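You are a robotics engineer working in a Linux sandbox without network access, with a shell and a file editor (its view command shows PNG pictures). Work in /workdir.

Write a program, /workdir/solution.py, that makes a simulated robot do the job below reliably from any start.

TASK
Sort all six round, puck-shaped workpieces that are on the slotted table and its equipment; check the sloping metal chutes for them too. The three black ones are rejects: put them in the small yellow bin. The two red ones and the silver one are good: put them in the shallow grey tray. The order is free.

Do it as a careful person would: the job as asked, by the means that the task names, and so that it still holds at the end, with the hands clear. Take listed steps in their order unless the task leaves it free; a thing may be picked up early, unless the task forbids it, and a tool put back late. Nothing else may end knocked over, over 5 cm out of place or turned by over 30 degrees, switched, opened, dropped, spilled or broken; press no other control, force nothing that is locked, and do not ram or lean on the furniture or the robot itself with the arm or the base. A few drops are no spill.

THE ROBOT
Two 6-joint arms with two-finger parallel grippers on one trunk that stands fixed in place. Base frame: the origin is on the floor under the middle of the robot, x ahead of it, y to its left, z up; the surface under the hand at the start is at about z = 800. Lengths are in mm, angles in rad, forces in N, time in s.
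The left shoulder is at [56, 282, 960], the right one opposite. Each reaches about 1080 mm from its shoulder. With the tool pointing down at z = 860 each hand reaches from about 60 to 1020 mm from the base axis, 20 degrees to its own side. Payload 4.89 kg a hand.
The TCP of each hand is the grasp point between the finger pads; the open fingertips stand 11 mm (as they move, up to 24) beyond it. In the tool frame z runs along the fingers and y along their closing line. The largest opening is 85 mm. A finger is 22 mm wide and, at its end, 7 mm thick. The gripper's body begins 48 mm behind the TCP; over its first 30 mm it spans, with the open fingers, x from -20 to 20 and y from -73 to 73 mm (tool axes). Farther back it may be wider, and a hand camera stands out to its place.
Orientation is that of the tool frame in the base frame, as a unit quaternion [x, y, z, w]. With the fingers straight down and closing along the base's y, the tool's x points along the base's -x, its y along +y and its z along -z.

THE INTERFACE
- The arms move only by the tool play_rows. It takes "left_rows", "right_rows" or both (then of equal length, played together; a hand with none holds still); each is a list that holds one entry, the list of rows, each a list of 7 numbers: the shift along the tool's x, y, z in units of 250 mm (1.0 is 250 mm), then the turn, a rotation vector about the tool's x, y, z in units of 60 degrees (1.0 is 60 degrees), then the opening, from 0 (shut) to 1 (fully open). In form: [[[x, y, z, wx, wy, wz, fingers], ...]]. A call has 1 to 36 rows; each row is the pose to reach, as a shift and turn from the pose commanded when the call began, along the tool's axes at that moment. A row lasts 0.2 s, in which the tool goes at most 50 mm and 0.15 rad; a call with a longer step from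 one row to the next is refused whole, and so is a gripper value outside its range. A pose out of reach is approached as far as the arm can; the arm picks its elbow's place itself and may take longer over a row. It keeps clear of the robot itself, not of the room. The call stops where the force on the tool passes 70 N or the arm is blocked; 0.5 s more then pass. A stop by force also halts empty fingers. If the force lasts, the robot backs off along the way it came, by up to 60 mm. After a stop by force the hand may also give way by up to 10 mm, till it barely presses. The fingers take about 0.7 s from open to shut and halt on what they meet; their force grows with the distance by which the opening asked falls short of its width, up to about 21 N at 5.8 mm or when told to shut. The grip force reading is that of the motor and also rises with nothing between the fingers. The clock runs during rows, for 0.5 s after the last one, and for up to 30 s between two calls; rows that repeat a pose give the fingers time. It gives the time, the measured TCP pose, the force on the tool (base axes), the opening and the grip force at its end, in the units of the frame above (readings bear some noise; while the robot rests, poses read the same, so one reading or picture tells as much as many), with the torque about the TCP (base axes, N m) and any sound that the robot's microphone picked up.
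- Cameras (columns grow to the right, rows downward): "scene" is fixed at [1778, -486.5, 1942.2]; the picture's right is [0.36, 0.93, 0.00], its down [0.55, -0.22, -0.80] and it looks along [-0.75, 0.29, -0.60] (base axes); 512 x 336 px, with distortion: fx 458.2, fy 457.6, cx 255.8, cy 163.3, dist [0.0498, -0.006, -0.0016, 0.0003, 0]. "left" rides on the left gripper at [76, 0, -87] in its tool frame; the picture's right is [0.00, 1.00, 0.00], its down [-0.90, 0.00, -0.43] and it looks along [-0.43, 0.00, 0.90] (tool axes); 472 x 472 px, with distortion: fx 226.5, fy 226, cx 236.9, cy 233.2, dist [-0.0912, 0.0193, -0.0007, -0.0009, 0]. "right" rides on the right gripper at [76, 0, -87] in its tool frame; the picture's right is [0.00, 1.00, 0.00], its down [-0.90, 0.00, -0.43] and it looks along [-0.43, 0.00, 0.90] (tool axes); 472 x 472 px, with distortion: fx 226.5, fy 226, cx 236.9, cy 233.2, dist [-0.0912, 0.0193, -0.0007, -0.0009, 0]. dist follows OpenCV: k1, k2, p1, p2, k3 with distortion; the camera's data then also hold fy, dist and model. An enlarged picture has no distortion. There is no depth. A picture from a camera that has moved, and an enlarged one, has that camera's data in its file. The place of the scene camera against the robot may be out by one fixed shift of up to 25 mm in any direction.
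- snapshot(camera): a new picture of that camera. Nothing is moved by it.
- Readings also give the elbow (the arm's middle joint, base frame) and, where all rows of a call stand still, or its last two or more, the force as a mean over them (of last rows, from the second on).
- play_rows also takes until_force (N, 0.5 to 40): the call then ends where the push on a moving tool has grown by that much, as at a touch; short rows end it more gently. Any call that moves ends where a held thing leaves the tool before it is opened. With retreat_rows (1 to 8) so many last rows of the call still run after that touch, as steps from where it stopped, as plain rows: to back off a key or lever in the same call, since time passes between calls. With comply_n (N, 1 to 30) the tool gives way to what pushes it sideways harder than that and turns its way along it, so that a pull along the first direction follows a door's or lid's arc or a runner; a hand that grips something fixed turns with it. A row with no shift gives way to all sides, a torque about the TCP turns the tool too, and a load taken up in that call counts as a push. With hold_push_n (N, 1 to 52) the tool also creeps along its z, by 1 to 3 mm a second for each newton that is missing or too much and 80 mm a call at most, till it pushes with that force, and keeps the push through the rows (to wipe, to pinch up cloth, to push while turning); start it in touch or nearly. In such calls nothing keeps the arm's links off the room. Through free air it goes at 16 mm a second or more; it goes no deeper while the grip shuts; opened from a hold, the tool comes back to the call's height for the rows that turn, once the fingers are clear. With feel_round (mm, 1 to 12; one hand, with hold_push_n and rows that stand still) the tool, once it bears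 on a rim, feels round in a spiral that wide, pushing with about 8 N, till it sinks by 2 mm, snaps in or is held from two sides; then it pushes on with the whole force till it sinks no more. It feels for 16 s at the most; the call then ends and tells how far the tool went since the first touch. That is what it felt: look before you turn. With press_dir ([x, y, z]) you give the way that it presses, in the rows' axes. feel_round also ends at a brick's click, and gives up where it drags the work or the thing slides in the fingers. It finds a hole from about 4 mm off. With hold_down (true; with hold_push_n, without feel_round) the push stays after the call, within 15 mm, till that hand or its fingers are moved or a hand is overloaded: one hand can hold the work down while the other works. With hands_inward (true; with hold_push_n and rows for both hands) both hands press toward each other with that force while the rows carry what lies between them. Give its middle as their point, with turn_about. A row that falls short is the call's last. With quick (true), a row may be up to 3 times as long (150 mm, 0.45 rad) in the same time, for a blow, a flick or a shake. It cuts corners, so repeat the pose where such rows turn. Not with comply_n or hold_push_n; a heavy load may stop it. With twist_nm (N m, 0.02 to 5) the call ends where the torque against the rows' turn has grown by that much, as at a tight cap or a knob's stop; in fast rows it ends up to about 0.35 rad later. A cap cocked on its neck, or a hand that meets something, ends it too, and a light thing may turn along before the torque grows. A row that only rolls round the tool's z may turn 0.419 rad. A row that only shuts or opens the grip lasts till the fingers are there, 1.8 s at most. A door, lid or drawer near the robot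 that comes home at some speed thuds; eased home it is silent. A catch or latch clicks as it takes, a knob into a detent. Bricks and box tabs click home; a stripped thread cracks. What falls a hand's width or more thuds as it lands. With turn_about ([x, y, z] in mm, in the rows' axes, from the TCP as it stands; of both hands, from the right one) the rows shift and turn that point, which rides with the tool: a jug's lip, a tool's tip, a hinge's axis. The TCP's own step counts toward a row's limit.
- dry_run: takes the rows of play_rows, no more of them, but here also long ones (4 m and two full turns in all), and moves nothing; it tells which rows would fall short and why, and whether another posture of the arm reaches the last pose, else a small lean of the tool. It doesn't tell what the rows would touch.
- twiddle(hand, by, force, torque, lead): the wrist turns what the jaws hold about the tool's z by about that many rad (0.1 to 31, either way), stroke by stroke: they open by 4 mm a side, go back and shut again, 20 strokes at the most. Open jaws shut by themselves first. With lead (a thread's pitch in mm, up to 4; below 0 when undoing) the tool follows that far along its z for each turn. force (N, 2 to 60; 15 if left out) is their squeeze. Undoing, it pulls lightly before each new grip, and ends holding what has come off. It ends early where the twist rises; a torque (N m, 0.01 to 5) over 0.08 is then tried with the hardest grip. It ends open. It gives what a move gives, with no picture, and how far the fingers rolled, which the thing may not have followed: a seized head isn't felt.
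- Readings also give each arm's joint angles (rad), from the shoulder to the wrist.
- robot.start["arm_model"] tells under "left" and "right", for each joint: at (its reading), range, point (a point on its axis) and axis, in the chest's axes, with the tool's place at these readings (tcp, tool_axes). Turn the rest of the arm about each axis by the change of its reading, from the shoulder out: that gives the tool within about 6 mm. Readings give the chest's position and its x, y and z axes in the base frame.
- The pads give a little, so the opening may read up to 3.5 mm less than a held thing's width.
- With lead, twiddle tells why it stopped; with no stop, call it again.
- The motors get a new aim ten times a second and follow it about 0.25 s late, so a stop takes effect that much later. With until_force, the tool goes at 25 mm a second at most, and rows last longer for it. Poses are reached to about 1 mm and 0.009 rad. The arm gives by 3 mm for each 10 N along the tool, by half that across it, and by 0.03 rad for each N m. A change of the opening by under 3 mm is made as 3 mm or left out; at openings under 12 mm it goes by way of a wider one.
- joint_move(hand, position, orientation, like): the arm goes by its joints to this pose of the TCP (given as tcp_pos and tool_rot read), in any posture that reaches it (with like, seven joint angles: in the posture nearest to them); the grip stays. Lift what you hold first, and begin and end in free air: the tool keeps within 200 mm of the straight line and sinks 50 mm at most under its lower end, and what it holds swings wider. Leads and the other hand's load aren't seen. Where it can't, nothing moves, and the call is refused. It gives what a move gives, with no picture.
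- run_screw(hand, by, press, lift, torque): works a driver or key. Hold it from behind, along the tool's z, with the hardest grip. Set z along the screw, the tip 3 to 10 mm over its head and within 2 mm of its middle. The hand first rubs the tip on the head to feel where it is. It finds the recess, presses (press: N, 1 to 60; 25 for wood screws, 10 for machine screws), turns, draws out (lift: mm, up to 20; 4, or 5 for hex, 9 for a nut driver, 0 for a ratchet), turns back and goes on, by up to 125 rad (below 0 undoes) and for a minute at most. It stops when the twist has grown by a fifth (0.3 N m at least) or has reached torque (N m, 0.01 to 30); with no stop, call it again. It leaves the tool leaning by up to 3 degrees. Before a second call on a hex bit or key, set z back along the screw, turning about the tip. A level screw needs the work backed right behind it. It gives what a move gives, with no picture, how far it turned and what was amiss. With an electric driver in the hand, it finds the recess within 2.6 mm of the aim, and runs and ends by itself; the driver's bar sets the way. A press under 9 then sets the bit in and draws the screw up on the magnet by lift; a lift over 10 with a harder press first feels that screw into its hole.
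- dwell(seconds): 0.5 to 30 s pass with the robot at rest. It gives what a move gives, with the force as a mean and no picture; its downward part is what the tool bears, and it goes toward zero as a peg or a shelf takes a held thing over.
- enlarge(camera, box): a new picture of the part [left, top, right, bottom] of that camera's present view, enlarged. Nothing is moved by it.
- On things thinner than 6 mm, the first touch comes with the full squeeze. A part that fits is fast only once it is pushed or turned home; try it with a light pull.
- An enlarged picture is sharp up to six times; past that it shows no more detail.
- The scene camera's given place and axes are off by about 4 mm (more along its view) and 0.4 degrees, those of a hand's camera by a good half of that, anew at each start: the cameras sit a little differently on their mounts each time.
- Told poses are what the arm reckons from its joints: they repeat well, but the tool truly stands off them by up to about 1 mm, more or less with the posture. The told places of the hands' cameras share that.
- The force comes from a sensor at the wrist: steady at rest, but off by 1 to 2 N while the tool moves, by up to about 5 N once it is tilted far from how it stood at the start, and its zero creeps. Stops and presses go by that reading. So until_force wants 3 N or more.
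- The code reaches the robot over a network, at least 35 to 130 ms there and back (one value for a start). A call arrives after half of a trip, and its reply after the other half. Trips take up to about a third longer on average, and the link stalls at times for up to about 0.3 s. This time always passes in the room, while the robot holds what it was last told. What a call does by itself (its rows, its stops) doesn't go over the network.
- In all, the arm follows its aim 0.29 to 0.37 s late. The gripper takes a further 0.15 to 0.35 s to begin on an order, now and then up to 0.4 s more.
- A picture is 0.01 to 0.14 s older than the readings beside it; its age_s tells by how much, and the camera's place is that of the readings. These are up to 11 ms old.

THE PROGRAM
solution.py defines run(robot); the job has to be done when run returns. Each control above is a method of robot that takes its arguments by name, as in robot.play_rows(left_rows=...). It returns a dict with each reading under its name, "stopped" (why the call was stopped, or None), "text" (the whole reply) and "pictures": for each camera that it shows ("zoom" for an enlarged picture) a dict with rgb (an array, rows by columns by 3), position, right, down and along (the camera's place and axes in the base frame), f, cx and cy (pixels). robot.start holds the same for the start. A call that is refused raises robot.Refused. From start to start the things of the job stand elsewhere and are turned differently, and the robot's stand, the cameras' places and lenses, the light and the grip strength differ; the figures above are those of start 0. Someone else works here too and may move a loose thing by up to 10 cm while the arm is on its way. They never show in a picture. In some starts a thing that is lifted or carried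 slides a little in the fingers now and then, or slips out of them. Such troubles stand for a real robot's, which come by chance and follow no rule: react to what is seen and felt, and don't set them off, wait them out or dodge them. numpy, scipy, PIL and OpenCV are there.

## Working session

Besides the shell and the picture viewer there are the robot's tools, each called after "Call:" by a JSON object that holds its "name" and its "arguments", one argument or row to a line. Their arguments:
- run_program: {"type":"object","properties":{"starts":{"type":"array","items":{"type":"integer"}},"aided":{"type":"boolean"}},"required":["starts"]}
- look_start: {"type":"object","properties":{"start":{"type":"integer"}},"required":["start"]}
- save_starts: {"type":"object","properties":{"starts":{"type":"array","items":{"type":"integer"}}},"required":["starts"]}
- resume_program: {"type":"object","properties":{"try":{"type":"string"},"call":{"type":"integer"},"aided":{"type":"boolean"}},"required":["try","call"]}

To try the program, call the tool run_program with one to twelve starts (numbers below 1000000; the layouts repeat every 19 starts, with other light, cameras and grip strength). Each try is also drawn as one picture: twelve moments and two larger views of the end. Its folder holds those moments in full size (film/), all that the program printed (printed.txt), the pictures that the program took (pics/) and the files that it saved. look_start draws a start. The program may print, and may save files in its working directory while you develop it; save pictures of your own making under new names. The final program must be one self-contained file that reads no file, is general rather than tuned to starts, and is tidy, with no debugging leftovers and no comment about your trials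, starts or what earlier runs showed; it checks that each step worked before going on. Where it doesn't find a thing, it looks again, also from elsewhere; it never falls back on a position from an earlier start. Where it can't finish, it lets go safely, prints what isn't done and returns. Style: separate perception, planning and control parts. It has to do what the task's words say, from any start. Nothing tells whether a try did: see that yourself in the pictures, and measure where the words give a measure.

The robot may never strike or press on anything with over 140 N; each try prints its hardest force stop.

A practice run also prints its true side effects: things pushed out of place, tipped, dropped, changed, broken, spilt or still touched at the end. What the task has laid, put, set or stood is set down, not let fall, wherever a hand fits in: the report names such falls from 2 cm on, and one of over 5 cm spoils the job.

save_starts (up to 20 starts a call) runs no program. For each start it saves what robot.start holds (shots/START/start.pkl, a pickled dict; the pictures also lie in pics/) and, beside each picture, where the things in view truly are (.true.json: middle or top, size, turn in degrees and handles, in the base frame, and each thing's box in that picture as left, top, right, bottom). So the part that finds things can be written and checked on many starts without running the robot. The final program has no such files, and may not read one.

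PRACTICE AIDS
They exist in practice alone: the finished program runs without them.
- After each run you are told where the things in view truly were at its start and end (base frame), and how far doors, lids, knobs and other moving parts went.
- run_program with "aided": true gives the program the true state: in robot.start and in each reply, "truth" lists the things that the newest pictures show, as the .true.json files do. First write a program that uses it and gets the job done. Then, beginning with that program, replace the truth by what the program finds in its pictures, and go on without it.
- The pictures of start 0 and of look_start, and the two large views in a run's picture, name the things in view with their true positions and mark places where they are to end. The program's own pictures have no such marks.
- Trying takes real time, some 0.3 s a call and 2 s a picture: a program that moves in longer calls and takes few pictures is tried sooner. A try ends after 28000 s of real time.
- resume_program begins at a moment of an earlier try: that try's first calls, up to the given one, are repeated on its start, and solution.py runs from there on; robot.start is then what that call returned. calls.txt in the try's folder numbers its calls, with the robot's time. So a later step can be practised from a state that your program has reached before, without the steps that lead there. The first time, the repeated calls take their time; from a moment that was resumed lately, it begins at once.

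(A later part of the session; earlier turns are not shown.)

```bash
cd /workdir; cat dev/part2.py
```

```text
# ======================================================================================
# Perception: pucks
# ======================================================================================

def puck_outline(centres, axes, colour, eye, count):
    """Points, tangents and weights along the visible edges of pucks in many trial poses."""
    half = PUCK_HEIGHT[colour] / 2 - 1.0
    centres, axes = centres[:, None], axes[:, None]
    sight = eye - centres
    rise = (sight * axes).sum(-1, keepdims=True)
    toward = unit(sight - rise * axes + [1e-3, 1e-3, 0.0])
    across = np.cross(axes, toward)
    reach = np.maximum((sight * toward).sum(-1, keepdims=True), 1e-3)
    angles = np.linspace(0, 2 * np.pi, count, endpoint=False)[:, None]
    radial = np.cos(angles) * toward + np.sin(angles) * across
    tangent = np.cos(angles) * across - np.sin(angles) * toward
    wall_seen = (reach * np.cos(angles) > PUCK_RADIUS)[..., 0]
    inner_weight = 1.0 if colour == "silver" else 0.3
    cosine = np.minimum(PUCK_RADIUS / reach, 1.0)
    wall_length = np.linalg.norm(np.cross(unit(sight), axes), axis=-1) * (cosine[..., 0] < 1)
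    levels = np.linspace(-0.85, 0.85, count // 6)[:, None]
    parts = []
    for side in (1, -1):
        face_seen = (side * rise > half)[..., 0]
        weight = (face_seen ^ wall_seen) + inner_weight * (face_seen & wall_seen)
        parts.append((centres + side * half * axes + PUCK_RADIUS * radial, tangent, weight))
        flank = cosine * toward + side * np.sqrt(1 - cosine ** 2) * across
        line = centres + PUCK_RADIUS * flank + levels * half * axes
        parts.append((line, np.broadcast_to(axes, line.shape), wall_length.repeat(len(levels), 1)))
    return [np.concatenate(part, 1) for part in zip(*parts)]


def outline_score(views, centres, axes, colour, blur_mm=0.0, count=48):
    """How well the pictures' edges bear out pucks in many trial poses."""
    total = 0.0
    for view in views:
        points, tangents, weights = puck_outline(centres, axes, colour, view.eye, count)
        total += (view.edge_support(points, tangents, blur_mm) * weights).sum(1) / weights.sum(1)
    return total / len(views)


def surface_score(views, centres):
    """Rewards a plain face round a dimple, and a red or black one that stands out."""
    face = centres[:, None] + rings(UP, [9, 14], 10) + 11 * UP
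    dimple = centres[:, None] + rings(UP, [2, 4], 5) + 11 * UP
    around = centres[:, None] + rings(UP, [33])
    total = 0.0
    for view in views:
        inside, outside = view.colours(face), view.colours(around)
        contrast = [tint(inside).mean(1) - tint(outside).mean(1) for tint in (redness, darkness)]
        total += 0.3 * np.maximum(np.maximum(*contrast), 0)
        total += np.minimum(view.edginess(dimple).mean(1), 0.25) * 0.6
        total -= 0.8 * view.edginess(face).mean(1)
    return total / len(views)


def fit_puck(views, guess, shift, rise, lean, **effort):
    """Fits a puck's outline to the views; shift, rise and lean are the doubts about the guess."""
    sight = unit(np.mean([view.eye for view in views], 0) - guess.centre)
    moves = np.array([[1.0, 0.0, 0.0], [0.0, 1.0, 0.0], sight / max(sight[2], 0.3)])
    leans = cross_axes(guess.axis)

    def placed(poses):
        return guess.centre + poses[:, :3] @ moves, unit(guess.axis + poses[:, 3:] @ leans)

    def support(poses, blur_mm):
        return outline_score(views, *placed(poses), guess.colour, blur_mm)

    pose, score = maximise(support, np.zeros(5), [shift, shift, rise, lean, lean], **effort)
    (centre,), (axis,) = placed(pose[None])
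    return replace(guess, centre=centre, axis=axis if axis[2] >= 0 else -axis, score=score)


def puck_colour(views, puck):
    """Silver mirrors its surroundings and may look dark, but its central dimple always glints."""
    spot = puck.top if puck.tilt < LYING else puck.centre + 0.8 * PUCK_RADIUS * UP
    colours = [view.colours(spot + rings(UP, range(1, 9), 24)) for view in views]
    if np.mean([redness(seen) for seen in colours]) > 0.5:
        return "red"
    shade, glint = np.max([np.percentile(seen.max(-1), [50, 97]) for seen in colours], 0)
    return "silver" if shade > 0.3 and glint > 0.57 else "black"


def distinct(pucks):
    """The pucks in order of their scores, without those that overlap a better one."""
    kept = []
    for puck in sorted(pucks, key=lambda puck: -puck.score):
        if not any(puck.overlaps(other) for other in kept):
            kept.append(puck)
    return kept


def in_line(view, lead, puck):
    """Whether a lead is at the same place in a view as a puck, whatever their heights."""
    apart = np.linalg.norm(view.project(lead.centre) - view.project(puck.centre))
    return apart < 1.2 * PUCK_RADIUS * view.pixels_per_mm(puck.centre)


def puck_leads(views, area, heights, count):
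    """Rough fits at the places in an area that look most like a puck, the best first."""
    def likeness(centres):
        axes = np.broadcast_to(UP, centres.shape)
        outline = outline_score(views, centres, axes, "silver", 2.0, 24)
        return outline + surface_score(views, centres)

    grid = lattice(*(np.arange(low, high, 4.0) for low, high in np.transpose(area)), heights)
    usable = np.all([view.sees(grid + corner) for view in views
                     for corner in 11 * UP + rings(UP, [15], 4)], 0)
    leads = []
    for centre in best_peaks(likeness, grid, usable, count):
        lead = Puck("silver", centre, UP)
        lead.colour = puck_colour(views, lead)
        lead = fit_puck(views, lead, 2.5, 5.0, 0.0, rounds=9, count=60)
        lead.score += surface_score(views, lead.centre[None])[0]
        leads.append(lead)
    return distinct(leads)


def measure_puck(views, lead):
    """Fits a lead as an upright puck and, unless that is clearly right, as a tilted one too."""
    upright = fit_puck(views, lead, 2.0, 5.0, 0.0)
    if upright.score > 0.66:
        return upright
    tilts = [(0.5, 6), (np.pi / 2, 8)] if upright.score < 0.5 else [(0.5, 6)]
    axes = [np.cos(tilt) * UP + np.sin(tilt) * way for tilt, count in tilts
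            for way in rings(UP, [1.0], count)]
    trials = [fit_puck(views, replace(lead, axis=axis), 3.0, 8.0, 0.15, rounds=10, count=80)
              for axis in axes]
    tilted = fit_puck(views, max(trials, key=lambda puck: puck.score), 1.0, 3.0, 0.08)
    return tilted if tilted.tilt > SLOPING and tilted.score > upright.score + 0.04 else upright


def is_puck(views, puck):
    """Whether a fit has a puck's outline and plain face, and stands on something."""
    face = puck.top + rings(puck.axis, [8, 10, 12, 14], 24)
    plain = puck.tilt > LYING or np.mean([view.edginess(face) for view in views]) < 0.22
    return puck.score > 0.4 and plain and TABLE_Z - 7 < puck.foot_z < TABLE_Z + 130


def identify_pucks(views, near):
    """The pucks round a point that two close views agree on."""
    area = near[:2] + np.array([[-36.0], [37.0]])
    leads = puck_leads(views, area, TABLE_Z + np.arange(12.0, 85.0, 12.0), 4)
    pucks = []
    for lead in [lead for lead in leads[:3] if lead.score > 0.25]:
        puck = measure_puck(views, lead)
        if puck_colour(views, puck) != puck.colour:
            puck = fit_puck(views, replace(puck, colour=puck_colour(views, puck)), 1.0, 2.0, 0.0)
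        if is_puck(views, puck):
            pucks.append(puck)
    return distinct(pucks)


def sight_puck(view, puck):
    """A known puck's present centre in one close view; None if it is no longer there."""
    seen = fit_puck([view], puck, 2.5, 0.7, 0.0)
    there = (seen.score > 0.38 and np.linalg.norm(seen.centre - puck.centre) < 10
             and puck_colour([view], seen) == puck.colour)
    return seen.centre if there else None
```

```bash
cd /workdir; cat dev/part3.py dev/part4.py
```

```text
# ======================================================================================
# Perception: containers and the open table
# ======================================================================================

def posed(poses, local, z):
    """Points given in a container's axes, for many trial poses of it."""
    along, across = heading(poses[:, 2:]), heading(poses[:, 2:] + np.pi / 2)
    return at_height(poses[:, None, :2] + local[:, :1] * along + local[:, 1:] * across, z)


def rim_support(view, container, poses, blur_mm=0.0, count=24):
    """Edge support along the outer and inner rim for many trial poses, and what is in sight."""
    run = np.linspace(-0.85, 0.85, count)
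    outline = np.concatenate([np.c_[run, np.full(count, side)] for side in (1, -1)])
    outline = np.r_[outline, outline[:, ::-1]]
    local = outline * (container.half_size - np.resize([0.0, 2.5], len(outline))[:, None])
    points = posed(poses, local, container.rim_z)
    tangents = posed(poses, local + np.repeat(np.eye(2), 2 * count, 0), container.rim_z) - points
    return view.edge_support(points, tangents, blur_mm), view.sees(points)


def floor_score(view, container, poses):
    """How far the inside is yellow, or else plain and without the table's slots."""
    local = lattice([-0.7, -0.35, 0.0, 0.35, 0.7], np.linspace(-0.7, 0.7, 7)).reshape(-1, 2)
    points = posed(poses, local * container.half_size, container.floor_z + 10)
    yellow = yellowness(view.colours(points))
    fitting = yellow if container.yellow else 1 - yellow - 3 * view.edginess(points, 3.0)
    return (view.sees(points) * fitting).mean(1)


def fit_container(view, container, pose):
    """The pose near a rough one that fits the rim best."""
    def support(poses, blur_mm):
        return rim_support(view, container, poses, 1.5 * blur_mm)[0].mean(1)

    return maximise(support, pose, [3.5, 3.5, 0.05], rounds=12, count=160)[0]


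def find_container(view, container):
    """The pose of a container that is in view as a whole, or None."""
    def likeness(poses, blur_mm=4.0, count=8):
        edges, _ = rim_support(view, container, poses, blur_mm, count)
        return edges.mean(1) + 0.3 * floor_score(view, container, poses)

    ticks = [np.arange(low, high, 10.0) for low, high in WORK_AREA.T]
    grid = lattice(*ticks, np.radians(np.arange(-90, 90, 9)))
    middles = at_height(grid[:, :, :1], container.floor_z)
    usable = np.broadcast_to(view.sees(middles), grid.shape[:-1])
    poses = np.array([fit_container(view, container, rough + [0.0, 0.0, turn])
                      for rough in best_peaks(likeness, grid, usable, 3) for turn in (0, np.pi / 2)])
    if not len(poses):
        return None
    pose = poses[np.argmax(likeness(poses, 0.0, 24))]
    sides = rim_support(view, container, pose[None])[0].reshape(4, -1).mean(1)
    found = sides.mean() > 0.42 and sides.min() > 0.2 and floor_score(view, container, pose[None]) > 0.3
    return pose if found else None


def container_in_place(view, container):
    """Whether all walls of the container that are in sight stand where they are expected."""
    shifts = np.linspace(-3.0, 3.0, 7)
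    poses = container.pose + lattice(shifts, shifts, [0.0]).reshape(-1, 3)
    edges, seen = (values.reshape(len(poses), 4, -1).sum(-1)
                   for values in rim_support(view, container, poses))
    return bool(np.all((seen.min(0) < 8) | np.any(edges > 0.3 * seen, 0)))


class TableMap:
    """Where the bare slotted table has been seen, as against equipment and what is unknown."""

    STEP = 2.0

    def __init__(self):
        ticks = [np.arange(low, high, self.STEP) for low, high in WORK_AREA.T]
        self.points = at_height(lattice(*ticks), TABLE_Z)
        self.bare = np.zeros(self.points.shape[:2], np.uint8)
        self._room = np.zeros(self.bare.shape)

    def add(self, view):
        """The table shows as bright strips between its slots; wider blanks are something else."""
        value = view.colours(self.points).max(-1) * view.sees(self.points)
        strips = (value > 0.45) & (value > 0.72 * cv2.dilate(value, self._square(18)))
        strips = cv2.morphologyEx(strips.astype(np.uint8), cv2.MORPH_OPEN, self._square(26))
        strips -= cv2.morphologyEx(strips, cv2.MORPH_OPEN, self._square(58))
        self.bare |= cv2.morphologyEx(strips, cv2.MORPH_CLOSE, self._square(26))
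        wide = cv2.morphologyEx(self.bare, cv2.MORPH_OPEN, self._square(62))
        wide = np.pad(wide[1:-1, 1:-1], 1)
        distance = ndimage.distance_transform_edt
        self._room = self.STEP * (distance(wide) - distance(1 - wide))

    def room(self, points):
        """How far points are inside the bare table; negative outside it."""
        cells = np.round((np.asarray(points)[..., :2] - WORK_AREA[0]) / self.STEP).astype(int)
        cells = np.clip(cells, 0, np.array(self.bare.shape) - 1)
        return self._room[cells[..., 0], cells[..., 1]]

    def _square(self, size):
        return np.ones((int(size / self.STEP),) * 2, np.uint8)


# ======================================================================================
# Planning
# ======================================================================================

GRASP_OPENING = 54.0
RELEASE_OPENING = 47.0
MAX_YAW = np.radians(88)        # keeps the wrist from winding up
CARRY_Z = TABLE_Z + 52          # a carried puck's underside: over the rims, yet never high up


def tool_rotation(yaw, axis=UP):
    """Fingers pointing down along an axis; at yaw 0 they close along the base's y."""
    hinge = np.cross(UP, axis)
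    lean = Rotation.from_rotvec(unit(hinge) * np.arcsin(np.linalg.norm(hinge)))
    return (lean * Rotation.from_euler("z", yaw)).as_matrix() @ np.diag([-1.0, 1.0, -1.0])


@dataclass
class Grasp:
    yaw: float
    axis: np.ndarray            # the way from which the hand comes
    stand_off: float            # from the puck's centre to the TCP
    hang: float                 # from the TCP to the held puck's underside
    spare_depth: float = 4.0    # by how much the fingers may stop short and still hold

    @property
    def rotation(self):
        return tool_rotation(self.yaw, self.axis)

    def position(self, puck, above=0.0):
        return puck.centre + (self.stand_off + above) * self.axis


def finger_points(centres, lines, opening):
    """Points round the two fingertips, seen from above, for fingers closing along given lines."""
    inner, outer = opening / 2, opening / 2 + FINGER_THICKNESS
    local = lattice([-outer, -inner, inner, outer], np.array([-0.5, 0, 0.5]) * FINGER_WIDTH)
    along, across = local.reshape(-1, 2).T[..., None]
    lines = lines[..., None]
    return centres[..., None, :2] + along * heading(lines) + across * heading(lines + np.pi / 2)


def clearance(points, origin, pucks, containers):
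    """How far points are from pucks and from walls, which they face from the side of origin."""
    gaps = [np.full(points.shape[:-1], 1e3)] + [puck.distance(points) for puck in pucks]
    for container in containers:
        inset = container.inset(points)
        gaps.append(inset - 3.0 if container.inset(origin) > 0 else -inset)
    return np.min(gaps, 0)


def plan_grasp(puck, others, containers, table):
    """The grasp that leaves the fingers most room. On a slope, rails flank the puck."""
    yaws = np.linspace(-MAX_YAW, MAX_YAW, 45)
    lines = yaws + np.pi / 2
    centre = puck.centre[:2]
    fingers = finger_points(centre, lines, GRASP_OPENING)
    gap = clearance(fingers, centre, others, containers).min(-1)
    room = np.min([table.room(centre + side * 45 * heading(lines)) for side in (1, -1)], 0)
    camera_room = table.room(centre - 76 * heading(yaws))
    cost = (4 * np.maximum(3 - gap, 0) - np.minimum(gap, 25) - 0.3 * np.minimum(room, 0)
            - 0.02 * camera_room + 3 * np.abs(yaws))
    for barred in puck.barred_yaws:
        cost += 80 * ramp(np.abs(half_turn(yaws - barred)), 1.0, 0.0)
    off_slope = np.abs(half_turn(lines - np.arctan2(puck.axis[1], puck.axis[0])))
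    tip = tip_length(2 * PUCK_RADIUS)
    if puck.tilt > LYING:
        cost += 400 * np.minimum(off_slope, np.pi / 2 - off_slope + 0.05)
        return Grasp(yaws[np.argmin(cost)], UP, tip - 8, tip - 8 + puck.centre[2] - puck.foot_z)
    if puck.tilt > SLOPING:
        cost += 50 * off_slope
    hang = tip + 8
    return Grasp(yaws[np.argmin(cost)], puck.axis, hang - puck.height / 2, hang)


def plan_berth(container, contents):
    """Where to set a puck down in a container, and at which yaw, clear of walls and pucks."""
    ticks = [np.arange(20 - half, half - 19, 2.0) for half in container.half_size]
    local = lattice(*ticks, np.radians(np.arange(0, 180, 15))).reshape(-1, 3)
    spots, lines = container.to_base(local[:, :2]), local[:, 2] + container.pose[2]
    fingers = finger_points(spots, lines, RELEASE_OPENING)
    gap = np.minimum(clearance(fingers, container.pose, contents, [container]).min(-1),
                     clearance(spots, container.pose, contents, [container]) - PUCK_RADIUS)
    detour = np.min([np.linalg.norm(local[:, :2] - berth[:2], axis=1) + 10 * rank
                     + 40 * np.abs(half_turn(local[:, 2] - berth[2]))
                     for rank, berth in enumerate(container.berths)], 0)
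    best = np.argmin(0.01 * detour - np.minimum(gap, 6.0))
    return spots[best], np.clip(half_turn(lines[best] - np.pi / 2), -MAX_YAW, MAX_YAW)


def plan_rest(near, pucks, containers, table):
    """The nearest spot of bare table for a puck, well away from containers that may have moved."""
    spots = table.points[::5, ::5, :2].reshape(-1, 2)
    room = np.min([table.room(spots)] + [puck.distance(spots) for puck in pucks]
                  + [-container.inset(spots) - 90 for container in containers], 0)
    return spots[np.argmin(np.linalg.norm(spots - near[:2], axis=1) - 30 * np.minimum(room, 55))]


def plan_route(start, goal, pucks, containers, table):
    """A way that keeps over bare table, where nothing is hit and a slipping puck lands well."""
    spots = table.points[::5, ::5, :2]
    room = np.min([table.room(spots)] + [puck.distance(spots) for puck in pucks]
                  + [-box.inset(spots) for box in containers if box.inset(goal) < 0], 0)
    cost = 1 + 6 * ramp(room, 70, 0) ** 2 + 12 * ramp(room, 0, -30)
    for container in containers:
        if container.inset(goal) > 0:
            cost[container.inset(spots) > -10] = 1.0
    first, last = (np.unravel_index(np.argmin(np.linalg.norm(spots - end[:2], axis=-1)), cost.shape)
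                   for end in (start, goal))
    came_from, queue = {}, [(0.0, first, first)]
    while last not in came_from:
        spent, cell, parent = heapq.heappop(queue)
        if cell in came_from:
            continue
        came_from[cell] = parent
        for row in range(max(cell[0] - 1, 0), min(cell[0] + 2, cost.shape[0])):
            for column in range(max(cell[1] - 1, 0), min(cell[1] + 2, cost.shape[1])):
                if (row, column) not in came_from:
                    step = cost[row, column] * ((row - cell[0]) ** 2 + (column - cell[1]) ** 2) ** 0.5
                    heapq.heappush(queue, (spent + step, (row, column), cell))
    cells = [last]
    while cells[-1] != first:
        cells.append(came_from[cells[-1]])
    route = np.array([start[:2]] + [spots[cell] for cell in cells[-2:0:-1]] + [goal[:2]])
    route[1:-1] = ndimage.uniform_filter1d(route, 5, axis=0, mode="nearest")[1:-1]
    return route
```

```bash
cd /workdir; cat dev/part5.py dev/tail.py
```

```text
# ======================================================================================
# Control
# ======================================================================================

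LOOK_Z = TABLE_Z + 300          # the hands travel and look from here, above all equipment
NEAREST_X = 280.0               # and no nearer to the trunk than this
SHOULDERS = {"left": (56.0, 282.0), "right": (56.0, -282.0)}
PARKING = {"left": (300.0, 540.0), "right": (300.0, -450.0)}


class Arm:
    """One arm with its gripper, moved by poses in the base frame."""

    def __init__(self, robot, side):
        self.robot, self.side = robot, side
        self.opening = FULL_OPENING
        self.held_width = None
        self.stopped = False
        self._read(robot.start)
        self.camera = HandCamera(robot, self)

    @property
    def holding(self):
        return self.held_width is not None

    def move(self, way, rotation=None, step=45.0, until_force=None):
        """Moves the TCP through one or more points, turning evenly. True if it arrives."""
        points = np.vstack([self.position, way])
        run = np.r_[0.0, np.cumsum(np.linalg.norm(np.diff(points, axis=0), axis=1))]
        start = Rotation.from_matrix(self.rotation)
        end = start if rotation is None else Rotation.from_matrix(rotation)
        turn = (start.inv() * end).as_rotvec()
        count = int(np.ceil(max(1.0, run[-1] / step, np.linalg.norm(turn) / 0.13)))
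        shares = np.r_[np.arange(1, count + 1) / count, [] if until_force else [1.0]]
        positions = np.transpose([np.interp(shares * run[-1], run, along) for along in points.T])
        rotations = start * Rotation.from_rotvec(shares[:, None] * turn)
        for first in range(0, len(shares), 36):
            part = slice(first, first + 36)
            turns = Rotation.from_matrix(self.rotation).inv() * rotations[part]
            self._play((positions[part] - self.position) @ self.rotation, turns.as_rotvec(), until_force)
            twist = (Rotation.from_matrix(self.rotation).inv() * rotations[part][-1]).magnitude()
            if self.stopped or twist > 0.06 or np.linalg.norm(positions[part][-1] - self.position) > 5:
                return False
        return True

    def fly(self, place):
        """Takes the empty hand up to the looking height and over to a place."""
        self.opening = FULL_OPENING
        way = np.maximum(at_height([self.position[:2], place[:2]], LOOK_Z), [NEAREST_X, -1e4, 0.0])
        return self.move(way, tool_rotation(0.0))

    def grip(self):
        """Shuts the fingers. True if they hold something of a puck's size."""
        self._set_opening(0.0)
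        if 18 < self.width < 2 * PUCK_RADIUS + 4:
            self.held_width = self.width
        return self.holding

    def release(self, opening):
        self.held_width = None
        self._set_opening(opening)

    def _set_opening(self, opening):
        self.opening = opening
        self._play(np.zeros((1, 3)), np.zeros((1, 3)), None)

    def _play(self, shifts, turns, until_force):
        rows = np.c_[shifts / 250, turns / (np.pi / 3), np.full(len(shifts), self.opening / FULL_OPENING)]
        options = {"until_force": until_force} if until_force else {}
        reply = self.robot.play_rows(**{f"{self.side}_rows": [rows.tolist()]}, **options)
        self._read(reply)
        self.stopped = bool(reply["stopped"])
        if self.holding and ("left the tool" in str(reply["stopped"]) or self.width < self.held_width - 6):
            self.held_width = None

    def _read(self, reply):
        self.position = np.array(reply[f"{self.side}_tcp_pos"], float)
        self.rotation = Rotation.from_quat(reply[f"{self.side}_tool_rot"]).as_matrix()
        self.width = float(reply[f"{self.side}_grip_width"])


class HandCamera:
    """Takes views with the camera of one hand."""

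    def __init__(self, robot, arm):
        self.robot, self.arm = robot, arm
        picture = robot.start["pictures"][arm.side]
        self.size = np.shape(picture["rgb"])[1::-1]
        self._first_lens, self._first_pose = Lens(picture), (arm.position, arm.rotation)
        self._mount_error, self._white = None, None

    def look(self):
        return self._view(self._snapshot())

    def zoom(self, point, reach):
        """A close view of what lies within reach of a point."""
        local = (point + rings(UP, [reach], 12) - self.arm.position) @ self.arm.rotation
        position, rotation = self._first_pose
        pixels = self._first_lens.project(position + local @ rotation.T)
        return self._enlarge(pixels.min(0), pixels.max(0))

    def scan(self):
        """Two enlarged views that together show all that the fingers leave in sight."""
        size = 0.56 * np.array(self.size)
        return [self._enlarge((left, 0), size + (left, 0)) for left in (0, self.size[0] - size[0])]

    def _enlarge(self, low, high):
        box = np.clip([low, high], 0, np.array(self.size) - 1).astype(int)
        if np.diff(box, axis=0).min() < 24 or self._white is None:
            return self.look()
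        reply = self.robot.enlarge(camera=self.arm.side, box=box.ravel().tolist())
        return self._view(reply["pictures"]["zoom"])

    def _snapshot(self):
        return self.robot.snapshot(camera=self.arm.side)["pictures"][self.arm.side]

    def _view(self, picture):
        arm = self.arm
        parts = hand_parts(arm.position, arm.rotation, arm.width, arm.holding)
        if self._white is None:
            self._mount_error = mount_error(View(picture), arm.position, arm.rotation, arm.width)
            clear = View(picture, hand_parts=parts).clear > 0
            self._white = float(np.median(np.max(picture["rgb"], -1)[clear]))
        position = np.array(picture["position"]) - arm.rotation @ self._mount_error
        return View({**picture, "position": position}, self._white, parts)


# ======================================================================================
# The job
# ======================================================================================

# Places to look from: over the near table and the chutes first, then in between and farther out.
STATIONS = ((400, 300), (400, -80), (820, -150), (620, 110), (340, 110), (640, -140), (460, 480),
            (760, -240), (840, 200), (470, -190), (340, 400), (660, 340), (900, -60))
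MAX_TRANSFERS = 30
MAX_FAILURES = 5


class Sorter:
    """Keeps track of where things are, and moves the pucks one by one."""

    def __init__(self, robot):
        self.arms = [Arm(robot, side) for side in ("left", "right")]
        self.active = None
        self.table = TableMap()
        self.containers = [replace(container) for container in CONTAINERS]
        self.pucks = []
        self.stations = list(STATIONS)

    def sort(self):
        for _ in range(MAX_TRANSFERS):
            while self.stations and (self.missing() or len(self.located()) < len(self.containers)):
                self.survey(self.stations.pop(0))
            waiting = [puck for puck in self.unsorted()
                       if puck.failures < MAX_FAILURES and self.home(puck) in self.located()]
            if waiting:
                self.transfer(min(waiting, key=self.priority))
            elif all([self.check(container) for container in self.located()]):
                return

    def finish(self):
        """Leaves the hands empty and clear, and tells what is not done."""
        for arm in self.arms:
            arm.fly(PARKING[arm.side])
        undone = [f"the {box.name} was not found" for box in self.containers if box.pose is None]
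        undone += [f"a {colour} workpiece was not found" for colour in self.missing()]
        undone += [f"a {puck.colour} workpiece is not in the {self.home(puck).name}"
                   for puck in self.unsorted()]
        print("Not done: " + "; ".join(undone) + "." if undone else "All six workpieces are sorted.")

    # ---- What is known ----

    def home(self, puck):
        return next(container for container in self.containers if puck.colour in container.colours)

    def located(self):
        return [container for container in self.containers if container.pose is not None]

    def unsorted(self):
        return [puck for puck in self.pucks if not self.home(puck).holds(puck)]

    def missing(self):
        colours = [puck.colour for puck in self.pucks]
        return [colour for colour, count in PUCK_COUNT.items() for _ in range(count - colours.count(colour))]

    def others(self, puck):
        return [other for other in self.pucks if other is not puck]

    def priority(self, puck):
        """A puck on a slope comes after the one that it rests against; arms change seldom."""
        arm = self.arm_for(puck.centre, self.home(puck).pose)
        return puck.failures, puck.tilt > SLOPING, arm is not self.active, puck.centre[0]

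    def lose(self, puck, place):
        """Forgets a puck, to be searched for from a place outward."""
        self.pucks.remove(puck)
        self.search_from(place)

    def search_from(self, place):
        around = [place[:2] + offset for offset in ((50, 0), (-20, 90), (110, -90))]
        self.stations = around + sorted(STATIONS, key=lambda spot: np.linalg.norm(spot - place[:2]))

    def arm_for(self, *places):
        return min(self.arms, key=lambda arm: max(np.linalg.norm(np.subtract(place[:2], SHOULDERS[arm.side]))
                                                  for place in places))

    def take_arm(self, *places):
        """The arm best placed for some places, with the other one parked."""
        arm = self.arm_for(*places)
        if arm is not self.active:
            for other in self.arms:
                if other is not arm:
                    other.fly(PARKING[other.side])
        self.active = arm
        return arm

    # ---- Looking ----

    def survey(self, station):
        """Looks for what is missing from one place, and inspects what may be a puck."""
        arm = self.take_arm(station)
        arm.fly(station)
        view = arm.camera.look()
        self.table.add(view)
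        for container in self.containers:
            if container.pose is None:
                container.pose = find_container(view, container)
        if not self.missing():
            return
        leads = distinct([lead for part in arm.camera.scan()
                          for lead in puck_leads([part], WORK_AREA, [TABLE_Z + 20], 10)])
        least = 0.42 if len(self.stations) > len(STATIONS) / 2 else 0.32
        for lead in [lead for lead in leads if lead.score > least][:10]:
            known = any(in_line(view, lead, puck) for puck in self.pucks)
            if lead.colour in self.missing() and not known:
                self.inspect(arm, lead.centre)

    def inspect(self, arm, place):
        """Measures the pucks at a place from two sides, and brings what is known up to date."""
        views = []
        for side in (1, -1) if arm.position[1] > place[1] else (-1, 1):
            arm.fly(place[:2] + (-10, 70 * side))
            views.append(arm.camera.zoom(place, 64))
        found = identify_pucks(views, place)
        for puck in list(self.pucks):
            same = [seen for seen in found if seen.overlaps(puck) and seen.colour == puck.colour]
            if same:
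                puck.centre, puck.axis = same[0].centre, same[0].axis
            elif puck.distance(place) < -10:
                self.lose(puck, place)
        for seen in found:
            if seen.colour in self.missing() and not any(map(seen.overlaps, self.pucks)):
                self.pucks.append(seen)

    def check(self, container):
        """Measures a container and its contents from above. True if all is as expected."""
        place = container.pose[:2]
        contents = [puck for puck in self.pucks if container.holds(puck)]
        arm = self.take_arm(place)
        arm.fly(place + (50, 0))
        view = arm.camera.look()
        self.table.add(view)
        pose = find_container(view, container)
        if pose is None:
            container.pose, container.checked = None, False
            self.search_from(place)
            return False
        pose[2] = container.pose[2] + half_turn(pose[2] - container.pose[2])
        view = arm.camera.zoom(at_height(pose, container.rim_z), np.hypot(*container.half_size) + 10)
        container.pose, container.checked = fit_container(view, container, pose), True
        for puck in contents:
            centre = sight_puck(view, puck)
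            if centre is None:
                self.lose(puck, container.pose)
            else:
                puck.centre = centre
        return all(puck in self.pucks and container.holds(puck) for puck in contents)

    # ---- Handling ----

    def transfer(self, puck):
        container = self.home(puck)
        if not container.checked:
            self.check(container)
            return
        arm = self.take_arm(puck.centre, container.pose)
        self.inspect(arm, puck.centre)
        if puck not in self.unsorted():
            return
        grasp = plan_grasp(puck, self.others(puck), self.located(), self.table)
        if not self.pick(arm, puck, grasp):
            puck.failures += 1
            return
        container.checked = False
        spot, yaw = plan_berth(container, [other for other in self.pucks if container.holds(other)
                                           and other is not puck])
        arrived = self.carry(arm, puck, grasp, spot, yaw)
        trusted = arrived and (puck.failures > 1 or container_in_place(arm.camera.look(), container))
        if trusted and self.set_down(arm, puck, grasp, container.floor_z):
            self.check(container)
        elif not (arm.holding and self.put_aside(arm, puck, grasp)):
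            self.lose(puck, arm.position)

    def pick(self, arm, puck, grasp):
        """Grips a puck after a last look at it. If it cannot, the hand draws back empty."""
        arm.opening = GRASP_OPENING
        if not (arm.move(grasp.position(puck, 130), grasp.rotation)
                and arm.move(grasp.position(puck, 50), grasp.rotation, 10, until_force=8)):
            puck.barred_yaws.append(grasp.yaw)
            return False
        centre = sight_puck(arm.camera.zoom(puck.centre, 45), puck)
        if centre is None:
            return False
        puck.centre = centre
        if not arm.move([grasp.position(puck, 35), grasp.position(puck)], grasp.rotation, 5, until_force=6):
            puck.barred_yaws.append(grasp.yaw)
            short = (arm.position - grasp.position(puck)) @ grasp.axis + 3
            if len(puck.barred_yaws) < 3 or short > 8:
                arm.move(arm.position + 50 * grasp.axis, step=15)
                return False
            arm.move(grasp.position(puck, short), step=5)
        if arm.grip():
            lift = max(22.0, CARRY_Z - puck.foot_z)
            if arm.move(arm.position + lift * grasp.axis, step=10, until_force=20) and arm.holding:
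                return True
        arm.release(GRASP_OPENING)
        arm.move(grasp.position(puck, 60), step=15)
        return False

    def carry(self, arm, puck, grasp, spot, yaw):
        """Takes a held puck over a spot; wherever the table is not bare it goes by touch."""
        height = CARRY_Z + grasp.hang
        for _ in range(3):
            route = plan_route(arm.position, spot, self.others(puck), self.located(), self.table)
            room = np.max([self.table.room(route)] + [box.inset(route) + 50 for box in self.located()], 0)
            free = int(np.argmax(np.append(room[:-1], 1.0) > 0))
            arrived = free == 0 or arm.move(at_height(route[:free + 1], max(height, arm.position[2])),
                                            tool_rotation(grasp.yaw), 10, until_force=8)
            if arrived and arm.holding:
                arrived = arm.move(at_height(route[free:], height), tool_rotation(yaw), 30,
                                   until_force=8 if room[free:].min() < -30 else None)
            if arrived or not arm.holding:
                return arm.holding
            height = arm.position[2] + 25
            arm.move(at_height(arm.position, height), step=10)
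        return False

    def set_down(self, arm, puck, grasp, floor_z):
        """Lowers a held puck till it stands on the floor below, and lets go. False if it does not."""
        above, contact = arm.position, at_height(arm.position, floor_z + grasp.hang)
        landed = (arm.move(contact + 14 * UP, step=10, until_force=6) and arm.holding
                  and not arm.move(contact - 10 * UP, step=2, until_force=4) and arm.stopped and arm.holding)
        if landed:
            arm.release(RELEASE_OPENING)
            if puck.tilt < LYING:
                puck.axis = UP
            else:
                puck.axis = arm.rotation @ grasp.rotation.T @ puck.axis
            puck.centre = at_height(contact, floor_z + grasp.hang - grasp.stand_off)
        arm.move(above, step=15)
        return landed

    def put_aside(self, arm, puck, grasp):
        """Sets a puck that cannot be delivered on the table. False if its place is not known."""
        puck.failures += 1
        taken = []
        while arm.holding and len(taken) < 3:
            spot = plan_rest(arm.position, self.others(puck) + taken, self.located(), self.table)
            if self.carry(arm, puck, grasp, spot, 0.0) and self.set_down(arm, puck, grasp, TABLE_Z):
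                return True
            taken.append(replace(puck, centre=at_height(spot, TABLE_Z)))
        if arm.holding:
            arm.move(at_height(arm.position, TABLE_Z + grasp.hang - 5), step=3, until_force=4)
            arm.release(GRASP_OPENING)
            arm.move(arm.position + 50 * UP, step=15)
        return False


def run(robot):
    sorter = Sorter(robot)
    sorter.sort()
    sorter.finish()


# ---- development logging ----
import pickle as _pk, time as _tm, traceback as _tb
_L=[]; _P=[]
def _say(*a): _L.append(' '.join(map(str,a)))
def _f(x):
    if isinstance(x,Puck): return f"<{x.colour} {np.round(x.centre,1).tolist()} t{np.degrees(x.tilt):.0f} s{x.score:.2f}>"
    if isinstance(x,Container): return f"<{x.name} {None if x.pose is None else np.round(x.pose*[1,1,57.3],1).tolist()}>"
    if isinstance(x,View): return f"v{getattr(x,'idx','')}"
    if isinstance(x,Arm): return x.side
    if isinstance(x,Grasp): return f"<yaw {np.degrees(x.yaw):.0f}>"
    if isinstance(x,np.ndarray): return str(np.round(x,1).tolist()) if x.size<7 else f"arr{x.shape}"
    if isinstance(x,(list,tuple)): return '['+', '.join(map(_f,x))+']'
    if isinstance(x,(Sorter,TableMap,HandCamera)): return ''
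    if isinstance(x,float): return f"{x:.2f}"
    return str(x)
def _trace(owner,name,pre=False,args=True):
    f=getattr(owner,name) if owner else globals()[name]
    def g(*a,**k):
        sa=' '.join(_f(x) for x in a) if args else ''
        if pre: _say('>>',name,sa)
        r=f(*a,**k)
        if not pre or r is not None: _say('  ',name,'' if pre else sa,'=',_f(r))
        return r
    if owner: setattr(owner,name,g)
    else: globals()[name]=g
for _n in ('survey','inspect','check','transfer','pick','carry','set_down','put_aside','lose'): _trace(Sorter,_n,True)
for _n in ('puck_leads','plan_grasp','plan_berth','plan_rest','mount_error'): _trace(None,_n,args=False)
for _n in ('measure_puck','identify_pucks','sight_puck','find_container','container_in_place'): _trace(None,_n)
class _Proxy:
    def __init__(s,r): s.r=r; s.start=r.start; s.Refused=r.Refused; s.truth=None; s.n=0; s.seen=set()
    def _pic(s,rep):
        s.n+=1; t=rep.get('truth'); s.truth=t['things'] if isinstance(t,dict) else t
        now={(t['name'][:6],tuple(t.get('centre',t.get('top'))[:3]),t.get('tilt'),t.get('yaw') if 'tray' in t['name'] else None) for t in s.truth or [] if 'work' in t['name'] or 'tray' in t['name']}
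        if now-s.seen: _say('      TRUTH',sorted(now-s.seen,key=str))
        s.seen|=now
        return rep
    def snapshot(s,**k): return s._pic(s.r.snapshot(**k))
    def enlarge(s,**k): return s._pic(s.r.enlarge(**k))
    def play_rows(s,**k):
        rep=s.r.play_rows(**k); s.n+=1; side='left' if 'left_rows' in k else 'right'
        _say(f"      #{s.n} t{rep['t']} {side[0]} n{len(k[side+'_rows'][0])} {rep[side+'_tcp_pos']} w{rep[side+'_grip_width']} F{rep[side+'_ft_force']}",'STOP '+rep['stopped'][:60] if rep['stopped'] else '')
        return rep
_mv=Arm.move
def _move(s,way,*a,**k):
    r=_mv(s,way,*a,**k)
    if not r and not s.stopped: _say('      SHORT of',_f(np.vstack([way])[-1]))
    return r
Arm.move=_move
_vw=HandCamera._view
def _view(s,pic):
    v=_vw(s,pic); v.idx=len(_P); a=s.arm
    _P.append(dict(pic={**pic,'position':v.eye},white=v.white,p=a.position,R=a.rotation,w=a.width,holding=a.holding,side=a.side,truth=s.robot.truth,tag=str(v.idx),call=s.robot.n))
    return v
HandCamera._view=_view
_run=run
def run(robot):
    t0=_tm.process_time(); p=_Proxy(robot)
    try: _run(p)
    except Exception: _say(_tb.format_exc()); raise
    finally:
        _pk.dump(_P,open('log.pkl','wb')); open('lines.txt','w').write('\n'.join(_L))
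        c=lambda k:sum(k in l for l in _L)
        print(f"calls {p.n} pics {len(_P)} cpu {_tm.process_time()-t0:.0f} surveys {c('>> survey')} inspects {c('>> inspect')} picks {c('>> pick')} lost {c('>> lose')} aside {c('>> put_aside')} short {c('SHORT')} slips {c('left the tool')}")
```

```bash
cd /workdir; cat dev/t12.py dev/t13.py dev/ds.py dev/show.py; ls runs/007_start0 runs/008_start0; head -c 3000 runs/008_start0/printed.txt
```

```text
import pickle,sys
from sol import *
def load(run):
    L=pickle.load(open(f'runs/{run}/log.pkl','rb'))
    return L
def V(e): return View(e['pic'],e['white'],hand_parts(e['p'],e['R'],e['w'],e['holding']))
def tp(t):
    a=np.radians(t['tilt']); return Puck(t['name'].split()[0],np.array(t['centre'])+[0,0,0 if 'black' in t['name'] else .5*(t['centre'][2]==812)],np.array([0,np.sin(a),np.cos(a)]))
if __name__=='__main__':
  L=load('007_start0')
  for i in [3,4,5,6,7,8,25,26,96,97,101,102,103,104,110,111,152,153,154,155,19,20,21,22,27,28,80,81,52,53,90,91,32,48,95]:
    e=L[i]; v=V(e)
    T=[tp(t) for t in e['truth'] if 'workpiece' in t['name']]
    p=min(T,key=lambda p:np.linalg.norm(v.project(p.centre)-236))
    g=lattice(np.arange(-10,10,.25),np.arange(-10,10,.25),[0]).reshape(-1,3)+p.centre
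    s=outline_score([v],g,np.broadcast_to(p.axis,g.shape),'silver'); k=s.argmax()
    print(i,e['side'][0],e['p'].round(),p.colour,'err',(g[k]-p.centre)[:2].round(1),'s',s[k].round(2),'age',e['pic'].get('age_s'),'ppm',v.pixels_per_mm(p.centre).round(1))
from ds import *
P=pairs()+oldpairs()
WB,WD=0.5,0.3
def outline(centres, axes, colour, eye, count):
    half = PUCK_HEIGHT[colour] / 2 - 1.0
    centres, axes = centres[:, None], axes[:, None]
    sight = eye - centres
    rise = (sight * axes).sum(-1, keepdims=True)
    toward = unit(sight - rise * axes + [1e-3, 1e-3, 0.0])
    across = np.cross(axes, toward)
    reach = np.maximum((sight * toward).sum(-1, keepdims=True), 1e-3)
    angles = np.linspace(0, 2 * np.pi, count, endpoint=False)[:, None]
    radial = np.cos(angles) * toward + np.sin(angles) * across
    tangent = np.cos(angles) * across - np.sin(angles) * toward
    wall_seen = (reach * np.cos(angles) > PUCK_RADIUS)[..., 0]
    cosine = np.minimum(PUCK_RADIUS / reach, 1.0)
    wall_length = np.linalg.norm(np.cross(unit(sight), axes), axis=-1) * (cosine[..., 0] < 1)
    levels = np.linspace(-0.85, 0.85, count // 6)[:, None]
    parts = []
    for side in (1, -1):
        face_seen = (side * rise > half)[..., 0]
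        weight = np.where(face_seen,1.0,WB*wall_seen)
        parts.append((centres + side * half * axes + RR * radial, tangent, weight))
        flank = cosine * toward + side * np.sqrt(1 - cosine ** 2) * across
        line = centres + PUCK_RADIUS * flank + levels * half * axes
        parts.append((line, np.broadcast_to(axes, line.shape), WB*wall_length.repeat(len(levels), 1)))
    if WD: parts.append((centres+(half+.5)*axes+RD*radial[:,::4],tangent[:,::4],np.full((len(centres),count//4),WD)))
    return [np.concatenate(part, 1) for part in zip(*parts)]
sol.puck_outline=outline
for ppm,WB,WD,RR,RD in [(9,1,0,20,4),(2.2,1,0,20,4),(1.5,1,0,20,4),(2.2,.4,0,20,4),(2.2,.4,0,19.7,4),(2.2,.4,0.7,20,4),(2.2,.4,0.7,20,3.3)]:
    R={}
    for name,es,place,t in P:
        if t is None: continue
        vs=[V(e,place,ppm) for e in es]
        f=fit_puck(vs,t,2,3,0.05 if t.tilt>.1 else 0,rounds=10,count=100)
        k=t.colour[:3]+('' if t.centre[2]<820 else f"c{np.degrees(t.tilt):.0f}")+('' if t.foot_z<802 or t.centre[2]>820 else 'in')
        R.setdefault(k,[]).append((f.score,f.centre[2]-t.centre[2],np.degrees(np.arccos(min(1,f.axis@t.axis)))))
    print(ppm,WB,WD,RR,RD,' | '.join(f"{k} {np.min(a,0)[0]:.2f}/{np.median(a,0)[0]:.2f} z{np.mean(a,0)[1]:.1f}±{np.std(a,0)[1]:.1f}"+(f" t{np.max(a,0)[2]:.0f}" if '30' in k else '') for k,a in sorted(R.items())))
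import pickle,sys,re,os,glob
import numpy as np, cv2
import sol
from sol import *
from t12 import tp
def shrink(pic,c,ppm):
    k=ppm/Lens(pic).pixels_per_mm(c)
    if k>=1: return pic
    h,w=pic['rgb'].shape[:2]; W,H=round(w*k),round(h*k); k=W/w
    return {**pic,'rgb':cv2.resize(pic['rgb'],(W,H),interpolation=cv2.INTER_AREA),'f':pic['f']*k,'cx':(pic['cx']+.5)*k-.5,'cy':(pic['cy']+.5)*H/h-.5}
def V(e,c=None,ppm=99):
    return View(e['pic'] if c is None else shrink(e['pic'],c,ppm),e['white'],hand_parts(e['p'],e['R'],e['w'],e['holding']))
def pairs(pat='runs/007*'):
    out=[]
    for d in sorted(glob.glob(pat)):
        if not os.path.exists(d+'/log.pkl'): continue
        L=pickle.load(open(d+'/log.pkl','rb')); seen={}
        for m in re.finditer(r'identify_pucks \[v(\d+), v(\d+)\] (\[.*?\])',open(d+'/lines.txt').read()):
            a,b=L[int(m[1])],L[int(m[2])]; place=np.array(eval(m[3]))
            T=[tp(t) for t in a['truth'] or [] if 'workpiece' in t['name']]
            T=[t for t in T if t.distance(place)<10]
            key=(a['side'],tuple(T[0].centre)) if T else tuple(place.round(-1))
            seen[key]=seen.get(key,0)+1
            if seen[key]<=3: out.append((f"{d[5:]}:{m[1]}",[a,b],place,T[0] if T else None))
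    return out
def oldpairs():
    if os.path.exists('dev/old.pkl'): return pickle.load(open('dev/old.pkl','rb'))
    from util import logs
    out=[]
    for name,log in logs():
        W={e['side']:np.median(e['pic']['rgb'][40:230].max(-1)) for e in (log[0],log[3])}
        off={e['side']:mount_error(View(e['pic']),e['p'],e['R'],e['w']) for e in (log[0],log[3])}
        for i,e in enumerate(log):
            if e['tag']=='closez' and log[i-2]['tag']=='hoverz':
                T=[tp(t) for t in e['truth'] if 'workpiece' in t['name']]; G=e['p']+e['R'][:,2]*66
                t=min(T,key=lambda t:np.linalg.norm(t.centre-G))
                if np.linalg.norm(t.centre-G)>15 or t.colour=='red': continue
                es=[dict(pic={**x['pic'],'position':x['pic']['position']-x['R']@off[x['side']]},white=W[x['side']],p=x['p'],R=x['R'],w=x['w'],holding=False,side=x['side']) for x in (log[i-2],e)]
                out.append((f"{name}:{i}",es,t.centre+[3,-4,-5],t))
    pickle.dump(out,open('dev/old.pkl','wb')); return out
import pickle,sys,numpy as np,cv2
log=pickle.load(open('runs/'+sys.argv[1]+'/log.pkl','rb'))
ims=[]
for i in map(int,sys.argv[2:]):
    e=log[i]; im=np.zeros((472,472,3),np.uint8); x=e['pic']['rgb']; im[:x.shape[0],:x.shape[1]]=x[:472,:472]
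    cv2.putText(im,f"{i}",(5,20),0,0.7,(0,255,0),2); ims.append(cv2.resize(im,(360,360),interpolation=cv2.INTER_AREA))
while len(ims)%4: ims.append(np.zeros_like(ims[0]))
cv2.imwrite('dev/v1.png',np.vstack([np.hstack(ims[i:i+4]) for i in range(0,len(ims),4)])[...,::-1])
runs/007_start0:
calls.txt
film
film.png
lines.txt
log.pkl
pics
printed.txt
solution.py

runs/008_start0:
calls.txt
film
film.png
lines.txt
pics
printed.txt
solution.py
```

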